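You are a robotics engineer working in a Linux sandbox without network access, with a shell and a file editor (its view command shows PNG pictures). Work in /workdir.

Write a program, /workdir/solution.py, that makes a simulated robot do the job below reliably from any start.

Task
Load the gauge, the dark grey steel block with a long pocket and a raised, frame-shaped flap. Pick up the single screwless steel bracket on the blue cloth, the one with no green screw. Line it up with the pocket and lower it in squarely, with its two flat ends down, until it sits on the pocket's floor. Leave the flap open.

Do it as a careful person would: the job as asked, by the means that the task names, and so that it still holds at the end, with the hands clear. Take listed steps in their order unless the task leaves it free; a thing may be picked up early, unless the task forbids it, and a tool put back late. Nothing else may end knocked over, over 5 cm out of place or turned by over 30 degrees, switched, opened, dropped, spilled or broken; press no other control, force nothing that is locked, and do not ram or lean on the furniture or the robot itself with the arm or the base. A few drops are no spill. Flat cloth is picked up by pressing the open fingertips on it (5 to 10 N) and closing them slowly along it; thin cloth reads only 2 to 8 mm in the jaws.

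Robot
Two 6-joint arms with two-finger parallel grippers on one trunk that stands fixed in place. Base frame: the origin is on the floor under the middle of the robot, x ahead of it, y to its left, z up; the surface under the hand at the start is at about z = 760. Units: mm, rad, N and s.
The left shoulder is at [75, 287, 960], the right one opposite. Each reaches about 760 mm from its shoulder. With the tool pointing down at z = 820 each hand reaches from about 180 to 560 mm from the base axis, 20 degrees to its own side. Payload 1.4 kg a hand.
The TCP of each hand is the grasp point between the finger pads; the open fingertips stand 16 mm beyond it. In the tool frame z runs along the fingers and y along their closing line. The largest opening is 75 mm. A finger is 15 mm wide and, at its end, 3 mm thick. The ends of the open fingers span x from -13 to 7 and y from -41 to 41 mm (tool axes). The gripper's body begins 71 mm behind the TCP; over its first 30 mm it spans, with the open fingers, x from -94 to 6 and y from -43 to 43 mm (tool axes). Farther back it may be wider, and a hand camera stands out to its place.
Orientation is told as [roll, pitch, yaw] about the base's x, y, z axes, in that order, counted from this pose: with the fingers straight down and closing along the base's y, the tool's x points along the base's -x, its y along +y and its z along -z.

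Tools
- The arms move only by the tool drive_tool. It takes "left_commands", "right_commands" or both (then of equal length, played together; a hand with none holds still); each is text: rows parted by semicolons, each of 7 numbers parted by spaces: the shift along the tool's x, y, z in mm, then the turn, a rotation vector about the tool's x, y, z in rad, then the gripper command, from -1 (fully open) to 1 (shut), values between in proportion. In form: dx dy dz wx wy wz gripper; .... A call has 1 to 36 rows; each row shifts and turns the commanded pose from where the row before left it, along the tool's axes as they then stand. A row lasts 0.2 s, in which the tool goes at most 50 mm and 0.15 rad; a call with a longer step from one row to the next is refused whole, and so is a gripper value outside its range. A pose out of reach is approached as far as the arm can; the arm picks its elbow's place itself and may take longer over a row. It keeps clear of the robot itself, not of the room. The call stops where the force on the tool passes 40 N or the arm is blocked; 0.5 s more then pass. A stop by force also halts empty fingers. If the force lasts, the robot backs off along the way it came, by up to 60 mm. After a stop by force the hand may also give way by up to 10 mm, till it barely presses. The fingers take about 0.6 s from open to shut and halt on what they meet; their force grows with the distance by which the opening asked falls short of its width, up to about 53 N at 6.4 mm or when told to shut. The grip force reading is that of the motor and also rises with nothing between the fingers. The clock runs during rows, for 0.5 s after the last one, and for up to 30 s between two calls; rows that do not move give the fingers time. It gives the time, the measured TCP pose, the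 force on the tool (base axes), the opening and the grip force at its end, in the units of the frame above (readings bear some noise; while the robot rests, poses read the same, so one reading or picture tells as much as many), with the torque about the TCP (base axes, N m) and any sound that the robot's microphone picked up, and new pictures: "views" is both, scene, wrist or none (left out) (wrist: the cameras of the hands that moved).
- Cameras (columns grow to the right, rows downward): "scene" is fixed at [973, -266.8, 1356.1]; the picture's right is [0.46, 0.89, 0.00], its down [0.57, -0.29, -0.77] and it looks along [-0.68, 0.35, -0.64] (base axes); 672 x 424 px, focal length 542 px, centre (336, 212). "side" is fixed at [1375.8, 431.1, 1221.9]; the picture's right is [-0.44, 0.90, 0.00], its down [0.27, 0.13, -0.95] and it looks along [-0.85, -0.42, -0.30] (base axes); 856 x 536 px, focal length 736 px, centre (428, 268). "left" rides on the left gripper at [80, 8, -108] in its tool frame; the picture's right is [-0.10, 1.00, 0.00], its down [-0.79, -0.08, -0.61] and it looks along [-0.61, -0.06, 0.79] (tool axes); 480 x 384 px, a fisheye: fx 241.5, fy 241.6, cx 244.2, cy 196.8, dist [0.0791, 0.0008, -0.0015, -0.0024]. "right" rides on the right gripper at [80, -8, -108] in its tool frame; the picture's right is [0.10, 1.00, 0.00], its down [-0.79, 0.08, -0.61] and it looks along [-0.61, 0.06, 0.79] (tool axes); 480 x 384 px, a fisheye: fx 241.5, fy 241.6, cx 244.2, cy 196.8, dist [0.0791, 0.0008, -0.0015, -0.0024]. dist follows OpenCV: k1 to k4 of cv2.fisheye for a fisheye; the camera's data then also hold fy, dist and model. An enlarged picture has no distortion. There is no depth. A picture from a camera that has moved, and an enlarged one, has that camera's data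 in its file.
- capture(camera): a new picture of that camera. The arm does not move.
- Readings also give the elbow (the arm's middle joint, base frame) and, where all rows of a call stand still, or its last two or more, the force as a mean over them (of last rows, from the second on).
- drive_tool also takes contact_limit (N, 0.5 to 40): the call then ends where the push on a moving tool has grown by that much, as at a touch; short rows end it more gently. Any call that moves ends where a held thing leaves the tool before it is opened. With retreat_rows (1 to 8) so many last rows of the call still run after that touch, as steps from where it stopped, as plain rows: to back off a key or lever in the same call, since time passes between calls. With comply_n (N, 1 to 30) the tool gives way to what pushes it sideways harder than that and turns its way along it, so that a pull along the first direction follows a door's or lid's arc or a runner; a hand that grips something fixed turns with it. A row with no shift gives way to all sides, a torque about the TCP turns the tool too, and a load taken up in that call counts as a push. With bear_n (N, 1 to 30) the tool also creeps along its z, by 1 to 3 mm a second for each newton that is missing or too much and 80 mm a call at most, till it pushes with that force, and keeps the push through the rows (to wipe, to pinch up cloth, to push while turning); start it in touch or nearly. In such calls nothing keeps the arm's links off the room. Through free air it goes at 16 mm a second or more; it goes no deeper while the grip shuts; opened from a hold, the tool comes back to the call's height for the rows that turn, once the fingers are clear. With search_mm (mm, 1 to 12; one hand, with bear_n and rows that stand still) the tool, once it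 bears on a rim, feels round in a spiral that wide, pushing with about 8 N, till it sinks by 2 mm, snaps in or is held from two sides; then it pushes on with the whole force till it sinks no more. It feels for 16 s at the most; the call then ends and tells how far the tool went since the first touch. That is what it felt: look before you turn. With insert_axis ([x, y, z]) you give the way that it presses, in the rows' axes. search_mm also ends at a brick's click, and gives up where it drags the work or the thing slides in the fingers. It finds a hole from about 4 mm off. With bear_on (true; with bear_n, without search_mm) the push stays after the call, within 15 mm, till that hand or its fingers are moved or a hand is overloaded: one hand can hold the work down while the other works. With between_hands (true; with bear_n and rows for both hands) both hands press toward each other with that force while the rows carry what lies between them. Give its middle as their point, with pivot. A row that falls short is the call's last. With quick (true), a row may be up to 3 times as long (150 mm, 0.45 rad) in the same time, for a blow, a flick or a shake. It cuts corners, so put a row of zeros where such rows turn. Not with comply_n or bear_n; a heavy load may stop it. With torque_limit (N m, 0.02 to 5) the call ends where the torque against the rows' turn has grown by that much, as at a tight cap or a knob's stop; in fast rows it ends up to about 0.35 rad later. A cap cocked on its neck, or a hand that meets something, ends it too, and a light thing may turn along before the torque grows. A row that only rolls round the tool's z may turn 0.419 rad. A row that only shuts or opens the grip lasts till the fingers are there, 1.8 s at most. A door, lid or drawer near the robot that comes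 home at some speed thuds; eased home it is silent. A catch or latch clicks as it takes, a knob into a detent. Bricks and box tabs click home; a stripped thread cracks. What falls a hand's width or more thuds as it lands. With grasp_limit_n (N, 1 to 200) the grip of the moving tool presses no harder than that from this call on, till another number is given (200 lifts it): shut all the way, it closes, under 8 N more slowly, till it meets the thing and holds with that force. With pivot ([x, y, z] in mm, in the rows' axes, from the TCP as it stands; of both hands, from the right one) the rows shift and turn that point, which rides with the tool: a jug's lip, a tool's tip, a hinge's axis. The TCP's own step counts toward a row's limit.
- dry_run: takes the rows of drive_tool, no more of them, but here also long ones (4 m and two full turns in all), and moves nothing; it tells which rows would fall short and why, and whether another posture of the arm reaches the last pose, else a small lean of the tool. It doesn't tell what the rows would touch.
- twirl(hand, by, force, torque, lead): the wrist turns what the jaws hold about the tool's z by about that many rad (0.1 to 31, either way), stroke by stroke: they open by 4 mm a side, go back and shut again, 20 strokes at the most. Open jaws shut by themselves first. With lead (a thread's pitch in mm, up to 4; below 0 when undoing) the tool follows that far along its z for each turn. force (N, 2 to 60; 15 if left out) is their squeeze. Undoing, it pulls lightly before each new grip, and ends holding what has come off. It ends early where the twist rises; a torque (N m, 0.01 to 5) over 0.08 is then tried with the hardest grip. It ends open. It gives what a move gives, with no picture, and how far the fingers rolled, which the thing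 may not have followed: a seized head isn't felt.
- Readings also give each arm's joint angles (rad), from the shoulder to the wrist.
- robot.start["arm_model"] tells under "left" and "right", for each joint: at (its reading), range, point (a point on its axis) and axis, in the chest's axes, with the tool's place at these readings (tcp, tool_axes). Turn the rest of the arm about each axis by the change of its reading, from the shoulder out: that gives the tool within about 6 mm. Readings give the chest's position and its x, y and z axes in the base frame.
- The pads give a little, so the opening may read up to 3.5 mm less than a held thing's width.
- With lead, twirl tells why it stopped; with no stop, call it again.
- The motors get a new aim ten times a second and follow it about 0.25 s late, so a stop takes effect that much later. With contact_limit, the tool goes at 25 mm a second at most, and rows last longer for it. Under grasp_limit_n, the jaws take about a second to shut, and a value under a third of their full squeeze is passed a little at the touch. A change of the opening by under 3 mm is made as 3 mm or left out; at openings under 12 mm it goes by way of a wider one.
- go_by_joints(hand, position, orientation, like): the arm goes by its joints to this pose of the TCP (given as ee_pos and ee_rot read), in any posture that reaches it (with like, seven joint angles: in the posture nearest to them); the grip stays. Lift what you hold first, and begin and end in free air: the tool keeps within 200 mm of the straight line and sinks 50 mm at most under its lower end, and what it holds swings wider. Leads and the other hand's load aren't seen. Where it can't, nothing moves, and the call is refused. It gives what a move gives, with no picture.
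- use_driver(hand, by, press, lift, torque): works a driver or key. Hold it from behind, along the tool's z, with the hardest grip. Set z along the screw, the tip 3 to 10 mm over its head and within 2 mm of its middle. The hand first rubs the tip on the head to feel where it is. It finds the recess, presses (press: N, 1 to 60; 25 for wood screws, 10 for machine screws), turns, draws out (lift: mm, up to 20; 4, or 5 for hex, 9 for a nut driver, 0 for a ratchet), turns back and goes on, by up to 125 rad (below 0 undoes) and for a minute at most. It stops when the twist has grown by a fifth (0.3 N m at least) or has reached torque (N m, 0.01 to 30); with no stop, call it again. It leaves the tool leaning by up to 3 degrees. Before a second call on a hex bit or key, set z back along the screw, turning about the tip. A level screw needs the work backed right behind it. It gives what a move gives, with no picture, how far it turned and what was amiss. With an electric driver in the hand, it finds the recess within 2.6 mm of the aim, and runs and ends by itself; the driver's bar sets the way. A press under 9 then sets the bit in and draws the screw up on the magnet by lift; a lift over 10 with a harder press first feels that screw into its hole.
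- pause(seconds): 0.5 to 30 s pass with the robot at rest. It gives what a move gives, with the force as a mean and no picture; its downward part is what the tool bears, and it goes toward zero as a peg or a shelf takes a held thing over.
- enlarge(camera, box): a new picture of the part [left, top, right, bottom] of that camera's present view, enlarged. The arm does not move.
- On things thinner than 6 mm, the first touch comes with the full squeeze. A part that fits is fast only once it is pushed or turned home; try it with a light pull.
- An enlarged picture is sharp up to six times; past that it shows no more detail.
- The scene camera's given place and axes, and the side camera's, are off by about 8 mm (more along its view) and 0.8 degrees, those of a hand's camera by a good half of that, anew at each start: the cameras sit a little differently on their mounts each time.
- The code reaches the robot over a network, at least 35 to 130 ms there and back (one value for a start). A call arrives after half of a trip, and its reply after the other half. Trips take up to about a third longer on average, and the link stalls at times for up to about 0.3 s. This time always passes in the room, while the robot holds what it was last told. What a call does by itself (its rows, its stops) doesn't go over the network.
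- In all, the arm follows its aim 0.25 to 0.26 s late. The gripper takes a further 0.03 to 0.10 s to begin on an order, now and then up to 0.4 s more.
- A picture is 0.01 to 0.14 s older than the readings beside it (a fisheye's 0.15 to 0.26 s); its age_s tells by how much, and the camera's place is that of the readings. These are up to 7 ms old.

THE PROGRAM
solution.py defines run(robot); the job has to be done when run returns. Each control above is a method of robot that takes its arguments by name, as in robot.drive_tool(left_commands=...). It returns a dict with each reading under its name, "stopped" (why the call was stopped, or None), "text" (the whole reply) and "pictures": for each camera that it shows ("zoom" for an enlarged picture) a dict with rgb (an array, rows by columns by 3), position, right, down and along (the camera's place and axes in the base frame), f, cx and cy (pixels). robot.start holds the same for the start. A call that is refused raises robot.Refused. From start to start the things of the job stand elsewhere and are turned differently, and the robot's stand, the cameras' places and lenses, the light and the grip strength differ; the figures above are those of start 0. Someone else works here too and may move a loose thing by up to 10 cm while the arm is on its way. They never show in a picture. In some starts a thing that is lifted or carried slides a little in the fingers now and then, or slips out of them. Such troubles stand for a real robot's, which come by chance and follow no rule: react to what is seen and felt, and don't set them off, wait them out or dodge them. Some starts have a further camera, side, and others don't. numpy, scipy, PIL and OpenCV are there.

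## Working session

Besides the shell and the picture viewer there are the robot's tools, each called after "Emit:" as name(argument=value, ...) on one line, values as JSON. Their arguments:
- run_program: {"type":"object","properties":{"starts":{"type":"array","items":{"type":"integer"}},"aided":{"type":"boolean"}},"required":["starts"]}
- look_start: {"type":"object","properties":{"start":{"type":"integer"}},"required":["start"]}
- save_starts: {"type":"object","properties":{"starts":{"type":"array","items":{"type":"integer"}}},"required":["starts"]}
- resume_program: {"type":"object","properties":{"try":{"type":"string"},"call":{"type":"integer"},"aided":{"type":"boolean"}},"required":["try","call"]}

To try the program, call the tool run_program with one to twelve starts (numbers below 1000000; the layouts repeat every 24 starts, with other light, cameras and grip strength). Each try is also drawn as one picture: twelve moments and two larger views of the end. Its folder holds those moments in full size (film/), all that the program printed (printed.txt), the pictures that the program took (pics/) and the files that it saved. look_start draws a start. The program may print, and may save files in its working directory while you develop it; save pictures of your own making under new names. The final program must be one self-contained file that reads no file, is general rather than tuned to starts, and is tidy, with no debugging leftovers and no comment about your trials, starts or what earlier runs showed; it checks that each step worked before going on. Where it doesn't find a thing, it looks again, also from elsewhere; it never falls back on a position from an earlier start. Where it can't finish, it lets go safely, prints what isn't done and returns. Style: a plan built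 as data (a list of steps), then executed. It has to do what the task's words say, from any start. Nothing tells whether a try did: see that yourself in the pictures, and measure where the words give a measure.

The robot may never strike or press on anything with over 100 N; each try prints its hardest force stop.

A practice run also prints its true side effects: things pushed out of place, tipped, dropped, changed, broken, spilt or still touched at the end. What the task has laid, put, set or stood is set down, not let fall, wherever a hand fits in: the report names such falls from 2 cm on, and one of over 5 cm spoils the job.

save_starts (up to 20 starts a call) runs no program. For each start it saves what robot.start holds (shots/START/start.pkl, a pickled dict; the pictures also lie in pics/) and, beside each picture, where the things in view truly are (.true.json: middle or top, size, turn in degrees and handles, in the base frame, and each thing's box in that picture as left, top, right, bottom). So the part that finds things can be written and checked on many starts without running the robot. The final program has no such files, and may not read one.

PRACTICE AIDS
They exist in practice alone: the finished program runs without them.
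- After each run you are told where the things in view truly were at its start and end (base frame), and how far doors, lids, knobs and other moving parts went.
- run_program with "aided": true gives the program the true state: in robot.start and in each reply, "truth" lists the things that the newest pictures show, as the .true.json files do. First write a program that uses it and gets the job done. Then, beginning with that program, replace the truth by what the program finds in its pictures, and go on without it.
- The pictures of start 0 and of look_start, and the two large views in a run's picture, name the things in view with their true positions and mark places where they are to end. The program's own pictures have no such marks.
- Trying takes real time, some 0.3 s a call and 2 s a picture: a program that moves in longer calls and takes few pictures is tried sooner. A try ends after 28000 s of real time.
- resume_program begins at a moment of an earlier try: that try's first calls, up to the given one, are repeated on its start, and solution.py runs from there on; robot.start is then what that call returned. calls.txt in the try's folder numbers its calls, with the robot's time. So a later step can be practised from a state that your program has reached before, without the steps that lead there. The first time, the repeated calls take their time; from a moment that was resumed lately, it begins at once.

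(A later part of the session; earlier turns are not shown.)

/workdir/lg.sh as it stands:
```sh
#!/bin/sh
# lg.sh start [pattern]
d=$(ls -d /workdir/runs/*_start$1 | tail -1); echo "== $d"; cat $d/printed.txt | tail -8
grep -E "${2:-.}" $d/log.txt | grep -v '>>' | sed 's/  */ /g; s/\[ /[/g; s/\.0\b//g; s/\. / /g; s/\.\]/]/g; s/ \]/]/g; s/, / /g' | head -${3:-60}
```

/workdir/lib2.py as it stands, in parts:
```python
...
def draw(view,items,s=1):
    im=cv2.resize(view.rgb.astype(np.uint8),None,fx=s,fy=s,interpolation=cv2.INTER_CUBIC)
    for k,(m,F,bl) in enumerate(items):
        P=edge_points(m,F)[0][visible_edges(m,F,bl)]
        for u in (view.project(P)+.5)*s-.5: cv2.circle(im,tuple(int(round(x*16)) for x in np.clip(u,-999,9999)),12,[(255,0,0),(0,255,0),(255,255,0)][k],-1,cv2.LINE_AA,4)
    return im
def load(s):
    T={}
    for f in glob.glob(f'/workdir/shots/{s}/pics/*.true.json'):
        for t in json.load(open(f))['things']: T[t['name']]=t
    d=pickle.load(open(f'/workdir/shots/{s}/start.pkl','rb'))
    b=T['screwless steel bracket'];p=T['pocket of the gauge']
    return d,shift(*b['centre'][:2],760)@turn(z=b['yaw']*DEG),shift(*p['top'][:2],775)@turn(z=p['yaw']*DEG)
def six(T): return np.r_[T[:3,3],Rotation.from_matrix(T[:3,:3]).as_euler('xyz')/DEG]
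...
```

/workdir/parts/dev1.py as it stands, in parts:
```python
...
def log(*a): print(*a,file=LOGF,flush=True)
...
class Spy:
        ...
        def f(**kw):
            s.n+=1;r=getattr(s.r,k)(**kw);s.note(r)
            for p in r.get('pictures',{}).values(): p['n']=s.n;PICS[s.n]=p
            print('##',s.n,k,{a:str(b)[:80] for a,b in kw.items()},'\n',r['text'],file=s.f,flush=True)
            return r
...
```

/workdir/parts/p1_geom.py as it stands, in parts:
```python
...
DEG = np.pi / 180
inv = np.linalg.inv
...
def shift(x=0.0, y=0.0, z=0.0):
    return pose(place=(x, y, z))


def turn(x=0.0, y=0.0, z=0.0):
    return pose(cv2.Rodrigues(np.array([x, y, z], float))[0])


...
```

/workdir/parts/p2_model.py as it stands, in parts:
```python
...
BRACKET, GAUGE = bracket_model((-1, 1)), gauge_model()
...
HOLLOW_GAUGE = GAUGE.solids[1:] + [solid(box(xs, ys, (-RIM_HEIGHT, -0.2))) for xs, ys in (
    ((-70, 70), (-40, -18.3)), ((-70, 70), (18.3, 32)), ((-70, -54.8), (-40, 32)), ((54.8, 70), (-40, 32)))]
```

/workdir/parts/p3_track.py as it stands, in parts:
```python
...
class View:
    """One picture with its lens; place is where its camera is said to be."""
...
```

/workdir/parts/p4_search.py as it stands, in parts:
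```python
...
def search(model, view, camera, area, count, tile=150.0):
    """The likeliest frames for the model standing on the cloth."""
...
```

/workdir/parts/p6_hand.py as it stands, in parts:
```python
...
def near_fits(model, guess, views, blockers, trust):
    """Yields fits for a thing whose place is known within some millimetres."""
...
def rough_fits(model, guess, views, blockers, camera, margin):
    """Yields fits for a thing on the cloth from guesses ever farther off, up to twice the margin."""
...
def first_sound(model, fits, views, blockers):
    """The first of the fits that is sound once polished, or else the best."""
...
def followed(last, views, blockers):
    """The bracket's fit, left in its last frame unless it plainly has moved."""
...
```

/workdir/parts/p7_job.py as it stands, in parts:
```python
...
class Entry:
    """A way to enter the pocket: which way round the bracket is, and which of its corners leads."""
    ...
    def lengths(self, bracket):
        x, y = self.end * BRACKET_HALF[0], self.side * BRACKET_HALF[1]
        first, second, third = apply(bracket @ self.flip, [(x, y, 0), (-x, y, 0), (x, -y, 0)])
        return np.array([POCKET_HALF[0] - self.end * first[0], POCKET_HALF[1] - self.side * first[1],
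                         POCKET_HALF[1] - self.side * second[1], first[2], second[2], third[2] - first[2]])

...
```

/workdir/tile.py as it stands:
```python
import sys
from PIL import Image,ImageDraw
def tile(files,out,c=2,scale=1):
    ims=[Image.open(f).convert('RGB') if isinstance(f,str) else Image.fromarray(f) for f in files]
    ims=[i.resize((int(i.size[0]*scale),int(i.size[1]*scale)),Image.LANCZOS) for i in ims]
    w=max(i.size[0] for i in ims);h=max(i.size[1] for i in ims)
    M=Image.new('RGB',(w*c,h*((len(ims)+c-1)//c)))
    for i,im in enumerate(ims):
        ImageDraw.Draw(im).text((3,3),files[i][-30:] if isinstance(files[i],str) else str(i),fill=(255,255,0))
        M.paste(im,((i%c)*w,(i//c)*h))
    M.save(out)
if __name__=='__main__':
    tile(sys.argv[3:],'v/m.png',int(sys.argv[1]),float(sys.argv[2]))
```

View /workdir/v/m.png

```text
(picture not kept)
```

```bash
cd /workdir && cat >> lib2.py <<'E'
import re,os
def runpics(d):
    calls=[l.split() for l in open(d+'/calls.txt') if re.match(r'\d+ ',l)]
    pc=[int(c[0]) for c in calls if c[3] in('enlarge','capture')]
    files=sorted((f for f in glob.glob(d+'/pics/*.png') if not f.split('/')[-1].startswith('000')),key=lambda f:int(f.split('/')[-1].split('_')[0]))
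    return dict(zip(pc,files))
def pic(f):
    p=json.load(open(f[:-3]+'json'));p['rgb']=cv2.imread(f)[...,::-1].copy();return View(p)
E
cat > t24.py <<'E'
from lib2 import *
P=runpics('runs/027_start155');G=shift(516,-188,775)@turn(z=-91*DEG)
F,_=pickle.load(open('runs/028_start155/fits.pkl','rb'))
n0=[int(l.split()[0]) for l in open('runs/028_start155/log.txt') if ' L - ' in l][0]
B=F[n0]['B'][2];fingers=F[n0]['B'][3][:1];g=F[n0]['G'][2];last=None;ims=[];B0=None
for n in [k for k in P if 86<=k<=175]:
    v=pic(P[n])
    if v.place[2,3]>1000: continue
    if last is not None: g=inv(v.place)@last@g
    bl=fingers+[(BRACKET.solids,B)]
    if last is None: gf=first_sound(GAUGE,rough_fits(GAUGE,g,[v],bl,v.place,20),[v],bl)
    else: gf=first_sound(GAUGE,near_fits(GAUGE,g,[v],bl,(8.,.03)),[v],bl)
    last=v.place;g=gf.frame;bl2=fingers+[(HOLLOW_GAUGE,g)]
    bf=followed(B,[v],bl2);B=bf.frame;B0=B if B0 is None else B0
    e=Entry(int((inv(g)@B)[0,0]<0),-1,-1)
    print(n,'G%.2f B%.2f/%d'%(gf.share,bf.share,bf.count),e.lengths(inv(g)@B).round(1),six(inv(B0)@B).round(),'tilt',six(v.place@g)[3:5].round(1))
    if n in(120,126,134): ims.append(draw(v,[(GAUGE,g,bl),(BRACKET,B,bl2)],1.3))
tile(ims,'v/m.png',3)
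E
python3 t24.py
```

```text
86 G0.85 B0.93/244 [  3.9 -10.7 -11.3  13.6  16.7   3.2] [ 0. -0.  0.  0.  0.  0.] tilt [-3.5 -1.5]
88 G0.83 B0.90/241 [ 3.1 -2.1 -1.9  9.3 13.3  3.5] [ 0. -0.  0.  0. -0.  0.] tilt [-3.5 -1.4]
90 G0.87 B0.91/243 [ 2.6  5.3  4.9  8.7 12.   4. ] [ 0. -0. -0.  0.  0.  0.] tilt [-3.7 -1.4]
92 G0.83 B0.91/238 [3.2 4.  3.8 3.8 7.4 3.8] [ 0. -0. -0.  0.  0.  0.] tilt [-3.6 -1.4]
94 G0.84 B0.89/232 [3.2 4.7 4.5 2.  5.6 3.8] [ 0.  0. -0.  0.  0.  0.] tilt [-3.6 -1.4]
96 G0.85 B0.96/252 [ 4.1  2.9  2.6 -3.2  0.6  3.6] [ 0.  0. -0.  0.  0.  0.] tilt [-3.5 -1.4]
98 G0.84 B0.92/245 [ 4.5  3.5  3.  -3.2  1.3  3.7] [ 0.  0. -0.  0.  0.  0.] tilt [-3.5 -1.4]
100 G0.84 B0.90/238 [ 0.2  2.   1.7 -3.4  1.   3.8] [ 0.  0. -0.  0.  0.  0.] tilt [-3.6 -1.4]
102 G0.82 B0.87/224 [ 0.3  1.8  1.8 -3.5  1.3  3.7] [ 0.  0. -0.  0.  0.  0.] tilt [-3.5 -1.3]
104 G0.81 B0.91/240 [ 0.4  1.8  1.8 -3.7 -1.1  3.8] [ 0.  0.  0.  0. -0.  0.] tilt [-3.5 -1.2]
106 G0.81 B0.92/236 [ 0.5  1.8  2.1 -4.6 -4.2  4.3] [-0.  0. -0.  1.  0.  0.] tilt [-3.4 -1.1]
108 G0.81 B0.93/237 [ 0.5  1.6  1.4 -4.2 -3.9  4.1] [-0.  0. -0.  1.  0.  0.] tilt [-3.5 -1. ]
110 G0.79 B0.89/226 [ 0.4  1.3  1.7 -4.2 -4.1  3.9] [-0.  0. -0.  1.  0.  0.] tilt [-3.5 -1.1]
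112 G0.82 B0.90/228 [ 0.4  0.9  1.1 -3.2 -3.3  3. ] [-0.  0. -0.  1.  0.  0.] tilt [-3.7 -1.1]
114 G0.82 B0.87/221 [ 0.4  1.1  1.4 -3.2 -3.4  3. ] [-0.  0. -0.  1.  0.  0.] tilt [-3.8 -1.1]
116 G0.81 B0.88/224 [ 0.4  1.3  1.4 -3.4 -3.4  3.3] [-0.  1. -0.  2.  0.  0.] tilt [-3.6 -1.1]
118 G0.83 B0.88/221 [ 0.5  1.3  1.2 -3.2 -3.1  3. ] [-0.  1. -0.  2.  0.  0.] tilt [-3.8 -1.1]
120 G0.83 B0.93/232 [ 0.5  1.3  1.2 -4.7 -4.6  4.3] [-0.  2.  0.  5.  0.  1.] tilt [-3.7 -1.1]
122 G0.85 B0.92/233 [ 0.6  1.1  0.9 -4.2 -3.5  3.5] [-0.  2.  0.  5.  0.  1.] tilt [-3.9 -1.2]
124 G0.85 B0.94/253 [ 0.5  1.6  1.1 -3.4 -3.5  3.4] [-0.  2.  0.  6.  1.  0.] tilt [-3.9 -1.2]
126 G0.86 B0.93/256 [ 0.6  1.4  0.9 -2.7 -2.4  2.4] [-0.  2.  0.  6.  1.  0.] tilt [-3.9 -1.1]
128 G0.88 B0.91/248 [ 0.5  1.4  0.9 -1.6 -1.6  1.5] [-0.  2.  0.  6.  1.  0.] tilt [-4.  -1.2]
130 G0.85 B0.91/256 [ 0.8  1.4  1.1 -0.8 -0.4  0.6] [-0.  2.  0.  6.  1.  0.] tilt [-4. -1.]
132 G0.89 B0.94/264 [ 0.8  1.5  1.3 -0.1  0.2 -0. ] [-0.  2.  0.  6.  1.  0.] tilt [-4. -1.]
134 G0.91 B0.93/260 [ 0.6  1.4  1.2  0.  -0.3 -0.1] [-0.  2.  0.  6.  1.  0.] tilt [-4.  -1.2]
137 G0.91 B0.94/262 [ 4.2 -2.7 -3.  18.4 21.3  4.2] [-0.  3.  0.  8.  1.  0.] tilt [-3.7 -1.3]
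139 G0.90 B0.94/266 [ 3.6 -1.9 -2.7 13.4 17.1  3.7] [-0.  3.  0.  8.  1.  0.] tilt [-3.8 -1.3]
141 G0.90 B0.90/257 [ 3.   2.3  1.7 10.6 15.6  3.6] [-0.  3.  0.  8.  1.  0.] tilt [-3.8 -1.3]
143 G0.91 B0.91/258 [ 2.6  3.8  3.7  9.3 14.1  3.7] [-0.  3.  0.  8.  1.  0.] tilt [-3.8 -1.3]
145 G0.89 B0.92/259 [ 2.8  3.4  3.3  5.8 10.5  3.8] [-0.  3.  0.  8.  1.  0.] tilt [-3.8 -1.2]
147 G0.89 B0.92/258 [3.2 1.5 2.1 1.5 6.4 3.4] [-0.  3.  0.  8.  1.  0.] tilt [-3.8 -1.2]
149 G0.87 B0.97/271 [ 2.9  1.6  2.3 -2.1  2.3  3.6] [-0.  3.  0.  8.  1.  0.] tilt [-3.8 -1.2]
151 G0.87 B0.98/274 [ 2.9  1.3  1.3 -3.   1.3  3.5] [-0.  3.  0.  8.  1.  0.] tilt [-3.8 -1.2]
153 G0.89 B0.92/258 [ 0.3  1.6  1.2 -3.   1.2  3.5] [-0.  3.  0.  8.  1.  0.] tilt [-3.7 -1.4]
155 G0.92 B0.94/263 [ 0.4  1.6  1.2 -3.2  2.4  3.5] [-0.  3.  0.  8.  1.  0.] tilt [-3.7 -1.4]
157 G0.87 B0.92/258 [ 0.4  1.7  1.6 -3.2  0.6  3.6] [-0.  3.  0.  8.  1.  0.] tilt [-3.8 -1.1]
159 G0.87 B0.96/265 [ 0.4  1.6  2.1 -4.  -3.1  4.1] [-0.  3.  0.  8.  1.  0.] tilt [-3.8 -1.1]
161 G0.88 B0.97/266 [ 0.6  0.7  1.5 -4.4 -3.8  3.9] [-0.  3.  0.  8.  1.  0.] tilt [-3.9 -1.2]
163 G0.87 B0.98/268 [ 0.5  0.6  0.9 -4.1 -4.   3.8] [-0.  3.  0.  8.  1.  0.] tilt [-3.9 -1.2]
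165 G0.85 B0.95/261 [ 0.4  0.9  0.7 -3.7 -3.8  3.5] [-0.  3.  0.  9.  1.  0.] tilt [-3.9 -1.2]
167 G0.85 B0.92/250 [ 0.4  0.5  0.6 -3.  -3.6  2.8] [-0.  3.  0.  9.  1.  0.] tilt [-4.  -1.2]
169 G0.85 B0.93/250 [ 0.5  0.8  0.6 -3.2 -4.1  3.1] [-1.  3. -0. 10.  2.  0.] tilt [-3.9 -1. ]
171 G0.88 B0.95/257 [ 0.5  0.6  0.6 -3.1 -4.1  2.8] [-1.  3. -0. 10.  2.  0.] tilt [-4.  -1.2]
173 G0.87 B0.93/251 [ 0.5  0.6  0.5 -3.3 -4.1  2.8] [-1.  3. -0. 10.  2.  0.] tilt [-4.  -1.2]
175 G0.86 B0.97/259 [ 0.6  0.8  0.4 -3.2 -4.3  3.1] [-1.  4. -0. 10.  2.  1.] tilt [-3.9 -1.1]
```

View /workdir/v/m.png

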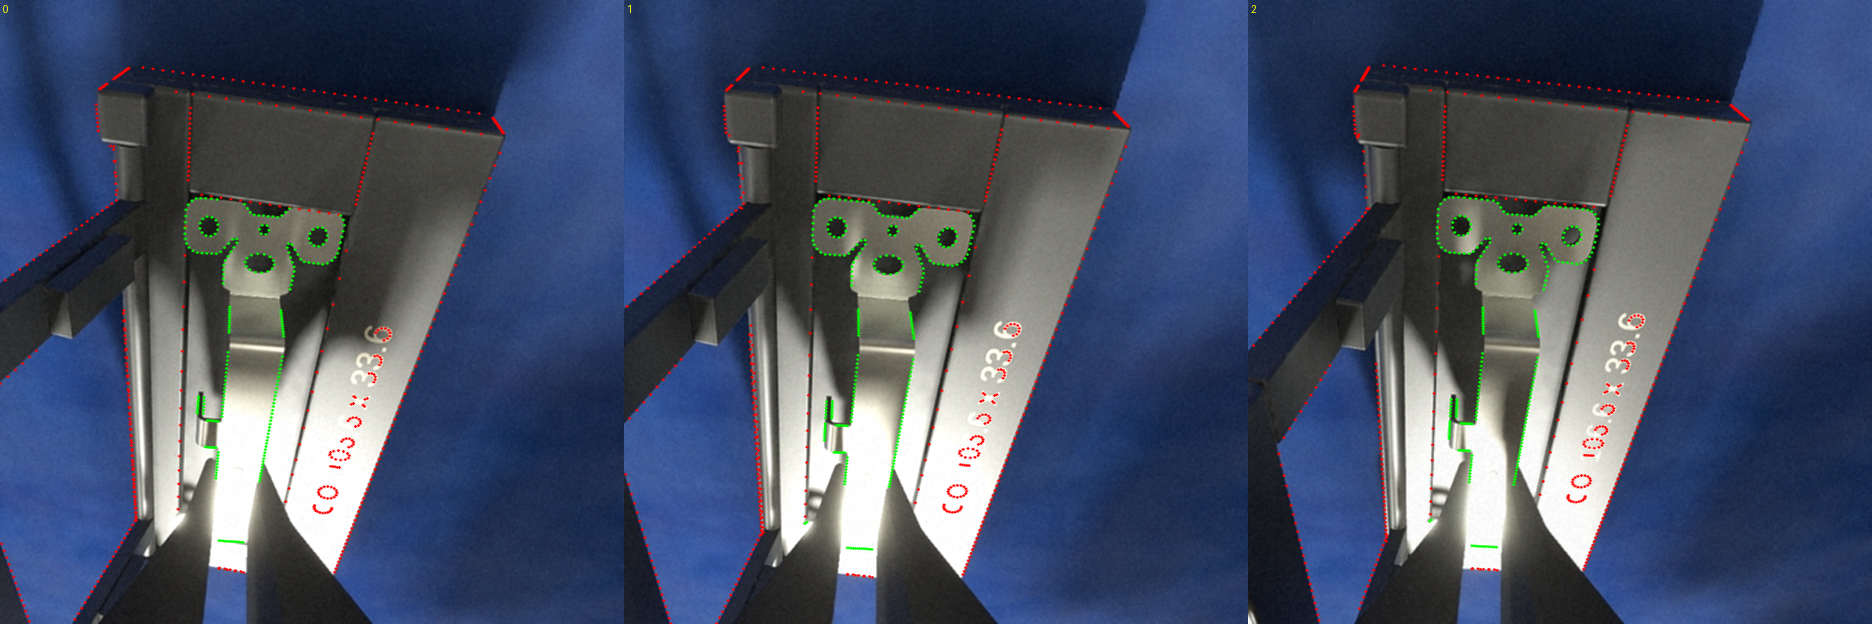

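```bash
cd /workdir && cat > t25.py <<'E'
import re,glob,numpy as np,sys,os
np.set_printoptions(suppress=True,precision=1,linewidth=200)
W=[];rim=[];ins=[]
for d in sorted(glob.glob('runs/0*')):
    b=int(d[5:8])
    if b<18 or b==20 or not os.path.exists(d+'/log.txt'): continue
    L=[]
    for l in open(d+'/log.txt'):
        m=re.match(r'(\d+) +L (\S) \S+ \S+ \[(.*?)\] F \[(.*?)\]',l)
        if m and m[2]!='-': L.append([int(m[2]),*map(float,m[3].split()),float(m[4].split()[2])])
        m=re.search(r'WAY (\w+) (\w) w(\d+)',l)
        if m and L:
            L=np.array(L);top=L[:,4:6].max(1)+L[:,6];k=np.flatnonzero((top<-1.5)&(L[:,0]>=2))
            if len(k): ins.append([*L[k[0],1:4],L[k[0],0]]);W.append([*L[-1,1:7]])
            r=(L[:,0]>=3)&(top>-1.0);rim+=list(top[r])
            L=[]
q=[0,5,25,50,75,95,100]
print(len(ins));print('first look inside: end,g1,g2,stage\n',np.percentile(ins,q,axis=0).T);print('last\n',np.percentile(W,q,axis=0).T);print('top on rim',np.percentile(rim,q));print(np.bincount(np.array(ins)[:,3].astype(int)))
E
python3 t25.py; for s in 104 1222; do ./lg.sh $s ' L [2-5]|play|WAY' 14; done; ./lg.sh 94 ' L [2-5]|play|WAY' 32 | tail -19
```

```text
97
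first look inside: end,g1,g2,stage
 [[-0.4 -0.2  0.   0.3  0.4  0.6  0.8]
 [-0.8 -0.3  0.1  0.2  0.5  1.   1.3]
 [-0.5 -0.   0.1  0.3  0.6  1.1  1.2]
 [ 2.   3.   3.   3.   4.   4.   5. ]]
last
 [[-0.3 -0.1  0.1  0.2  0.5  0.8  3.5]
 [-6.7 -0.3  0.   0.2  0.4  0.8  1.7]
 [-7.5 -0.2 -0.1  0.   0.3  0.8  1.7]
 [-6.6 -6.1 -5.8 -5.7 -5.5 -4.6  1.7]
 [-6.4 -6.1 -5.9 -5.7 -5.4 -4.9  3.7]
 [-0.8 -0.6 -0.3 -0.2 -0.1  0.2  3.2]]
top on rim [-1.  -0.7 -0.1  0.2  0.5  1.4  7.1]
[ 0  0  2 48 46  1]
== /workdir/runs/023_start104
30 play [-22 7]
50 L 2 G0.93/371 B1.00/199 [0.5 2 2.2 -3.2 -0.9 3.5] F [2 -2 1] lag [3 -7 5 -35 1 6] [773 799]
52 L 2 G0.91/361 B1.00/189 [0.5 1.9 2.4 -3.3 -2.4 3.6] F [3 -2 1] lag [3 -4 6 -37 -0 6] [772 798]
54 L 3 G0.90/365 B1.00/179 [0.4 0.5 0.3 -3.6 -3.6 3.6] F [-3 1 1] lag [3 5 2 -32 2 6] [772 797]
56 L 3 G0.90/363 B0.99/167 [0.5 -0.2 0.1 -4.8 -4.8 3.6] F [-1 1 1] lag [2 6 1 -27 5 2] [771 795]
58 L 4 G0.91/362 B0.93/147 [0.4 -0.3 0.1 -5.2 -5.9 3.1] F [1 -0 -1] lag [3 -8 -2 -24 16 -2] [770 794]
60 L 5 G0.90/366 B0.97/153 [0.5 0.2 0.1 -5.8 -5.9 2.4] F [2 -2 0] lag [7 -17 9 -36 26 -0] [770 793]
62 L 5 G0.93/380 B0.97/152 [0.5 0.3 -0 -5.5 -5.9 1.2] F [2 -0 0] lag [6 -11 6 -31 20 -1] [770 792]
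64 L 5 G0.94/385 B0.96/145 [0.4 0.4 -0.1 -5.6 -5.9 0] F [2 -1 -1] lag [6 -10 6 -29 17 -3] [770 791]
66 L 5 G0.95/389 B0.93/141 [0.5 0.2 -0.1 -5.9 -5.8 -0.3] F [2 -2 2] lag [8 -9 13 -37 21 0] [770 790]
66 WAY True r w12 1 -1 ease 0.70 -0000011223345555
== /workdir/runs/026_start1222
29 play [-8 7]
51 L 2 G0.97/503 B0.99/374 [0.4 1 1.7 -5.6 -1.3 3.7] F [1 1 3] lag [3 1 9 -21 31 -4] [770 799]
53 L 2 G0.96/505 B1.00/376 [0.3 1 1.7 -5.4 -3.3 3.6] F [1 2 2] lag [6 -4 13 -25 38 1] [770 797]
55 L 3 G0.97/515 B0.99/366 [-0 1.1 0.6 -5.3 -5.7 3.8] F [0 -1 3] lag [-1 -0 9 -23 14 -7] [770 795]
57 L 3 G0.95/501 B0.99/364 [0 1 0.6 -5.5 -5.6 3.7] F [1 -1 3] lag [1 7 6 -24 12 -5] [770 794]
59 L 4 G0.96/507 B0.99/357 [0 1.1 0.6 -5.7 -5.7 2.9] F [1 -3 5] lag [3 14 7 -31 9 -6] [770 794]
61 L 5 G0.95/480 B0.99/345 [-0 0.6 0.6 -5.7 -5.6 2] F [-0 -2 9] lag [5 16 20 -50 10 -2] [770 793]
63 L 5 G0.93/422 B1.00/322 [-0 0.6 0.6 -5.9 -5.8 1] F [1 -4 10] lag [6 22 16 -44 10 -3] [770 792]
65 L 5 G0.86/337 B0.98/287 [0 0.3 0.5 -5.4 -5.3 -0.6] F [0 -4 9] lag [10 26 12 -40 15 -1] [770 790]
67 L 5 G0.87/342 B0.97/286 [0 0.3 0.5 -5.4 -5.3 -0.6] F [1 -4 10] lag [12 30 10 -37 16 1] [770 791]
67 WAY True r w67 1 1 ease 0.72 -00000111223345555
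96 L 2 G0.87/355 B0.97/312 [0.1 2.7 3 -3.3 -2.1 3.8] F [-4 -4 3] lag [3 12 2 26 -11 2] [773 797]
98 L 3 G0.72/352 B0.96/302 [0.8 2.1 3.7 -3.3 -3.5 4.1] F [-1 -1 1] lag [2 12 3 29 -2 8] [773 797]
100 L 3 G0.73/351 B0.96/303 [0.7 2.3 3.6 -2.9 -3.4 3.9] F [0 0 -0] lag [3 7 12 25 10 11] [773 797]
102 L 3 G0.75/357 B0.97/303 [0.4 2.6 2.4 -3.3 -3.6 4] F [0 1 1] lag [1 6 8 39 14 -0] [773 797]
104 L 3 G0.73/350 B0.98/301 [0.5 1.1 1.2 -3.4 -3.7 3.9] F [3 2 2] lag [2 7 6 42 21 -2] [773 796]
106 L 3 G0.72/349 B1.00/304 [0.7 0.3 1.2 -3.8 -3.4 3.7] F [-1 -1 2] lag [2 8 7 35 21 2] [772 796]
108 L 4 G0.86/348 B0.99/309 [0.5 -0.1 0.3 -3.5 -2.6 2.9] F [-2 -1 4] lag [4 20 7 22 21 9] [773 797]
110 L 4 G0.85/350 B0.97/306 [0.7 -0.1 0.3 -3.4 -2.5 2.9] F [-2 -4 6] lag [1 30 3 18 18 13] [773 797]
112 L 4 G0.86/353 B0.96/309 [0.6 -0 0.5 -2.9 -2.5 2.8] F [-2 -5 8] lag [0 37 4 7 17 14] [773 797]
114 L 4 G0.87/356 B0.98/311 [0.6 -0.1 0.4 -2.8 -2.5 2.8] F [-3 -5 9] lag [2 41 2 5 19 14] [773 796]
116 L 4 G0.86/349 B0.99/318 [0.6 1 0.8 -2.4 -2.7 2.9] F [-3 -5 10] lag [3 41 3 4 21 5] [773 797]
118 L 4 G0.87/357 B0.99/317 [0.5 1.7 1.5 -2.5 -2.7 2.9] F [-4 -6 12] lag [1 42 2 6 20 -2] [773 797]
120 L 4 G0.88/356 B0.98/315 [0.4 2.8 1.9 -2.6 -2.6 2.9] F [-2 -4 12] lag [0 41 5 6 20 -10] [773 797]
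122 L 4 G0.86/350 B0.97/313 [0.6 2.8 2.9 -2.7 -2.7 3.1] F [-5 -6 10] lag [-0 40 5 10 22 -13] [773 797]
124 L 4 G0.87/355 B0.95/307 [0.6 2.9 3.1 -2.6 -2.6 3.1] F [-2 -5 10] lag [-0 39 7 12 25 -15] [773 797]
124 WAY False r w67 -1 -1 ease 0.64 -0000011112233333444444444
145 L 2 G0.89/363 B0.97/327 [0.3 3.5 4.1 -3.3 1 3.9] F [-2 -3 2] lag [1 20 -5 29 -24 1] [773 801]
147 L 2 G0.83/365 B0.96/314 [0.2 3.3 3.8 -3.4 -2 4] F [-3 -2 0] lag [-0 21 -3 25 -22 4] [773 798]
149 L 2 G0.73/346 B0.98/317 [0.5 3.6 4.3 -3.2 -2.9 4] F [-1 -3 3] lag [-1 19 -6 32 -15 4] [773 797]
```

```bash
cd /workdir && sed -n 172,230p runs/027_start155/calls.txt | awk '{printf "%s:%s%s ", $1,int($2),substr($4,1,1)}'; python3 pv.py 27:155 0.65 177 212; ls runs/027_start155/film
```

```text
172:290d 173:290e 174:294d 175:294e 176:298d 177:298e 178:302d 179:302e 180:307d 181:307e 182:309d 183:309e 184:311d 185:311e 186:313d 187:313e 188:316d 189:317d 190:317c 191:319e 192:320c 193:326d 194:328d 195:330d 196:331d 197:334d 198:334c 199:335e 200:338d 201:338e 202:353c 203:354e 204:354e 205:355e 206:355e 207:356e 208:357e 209:357e 210:357e 211:358c 212:359e 213:359e 214:360e 215:360e 216:362e 217:362e 218:362e 219:363e 220:363c 221:365c 222:366e 223:367e 224:368e 225:368e 226:369e 227:370e 228:370e 229:370e 230:375d 366 366
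00_0s.png
01_25s.png
02_77s.png
03_114s.png
04_177s.png
05_295s.png
06_375s.png
07_504s.png
08_557s.png
09_606s.png
10_732s.png
11_803s.png
```

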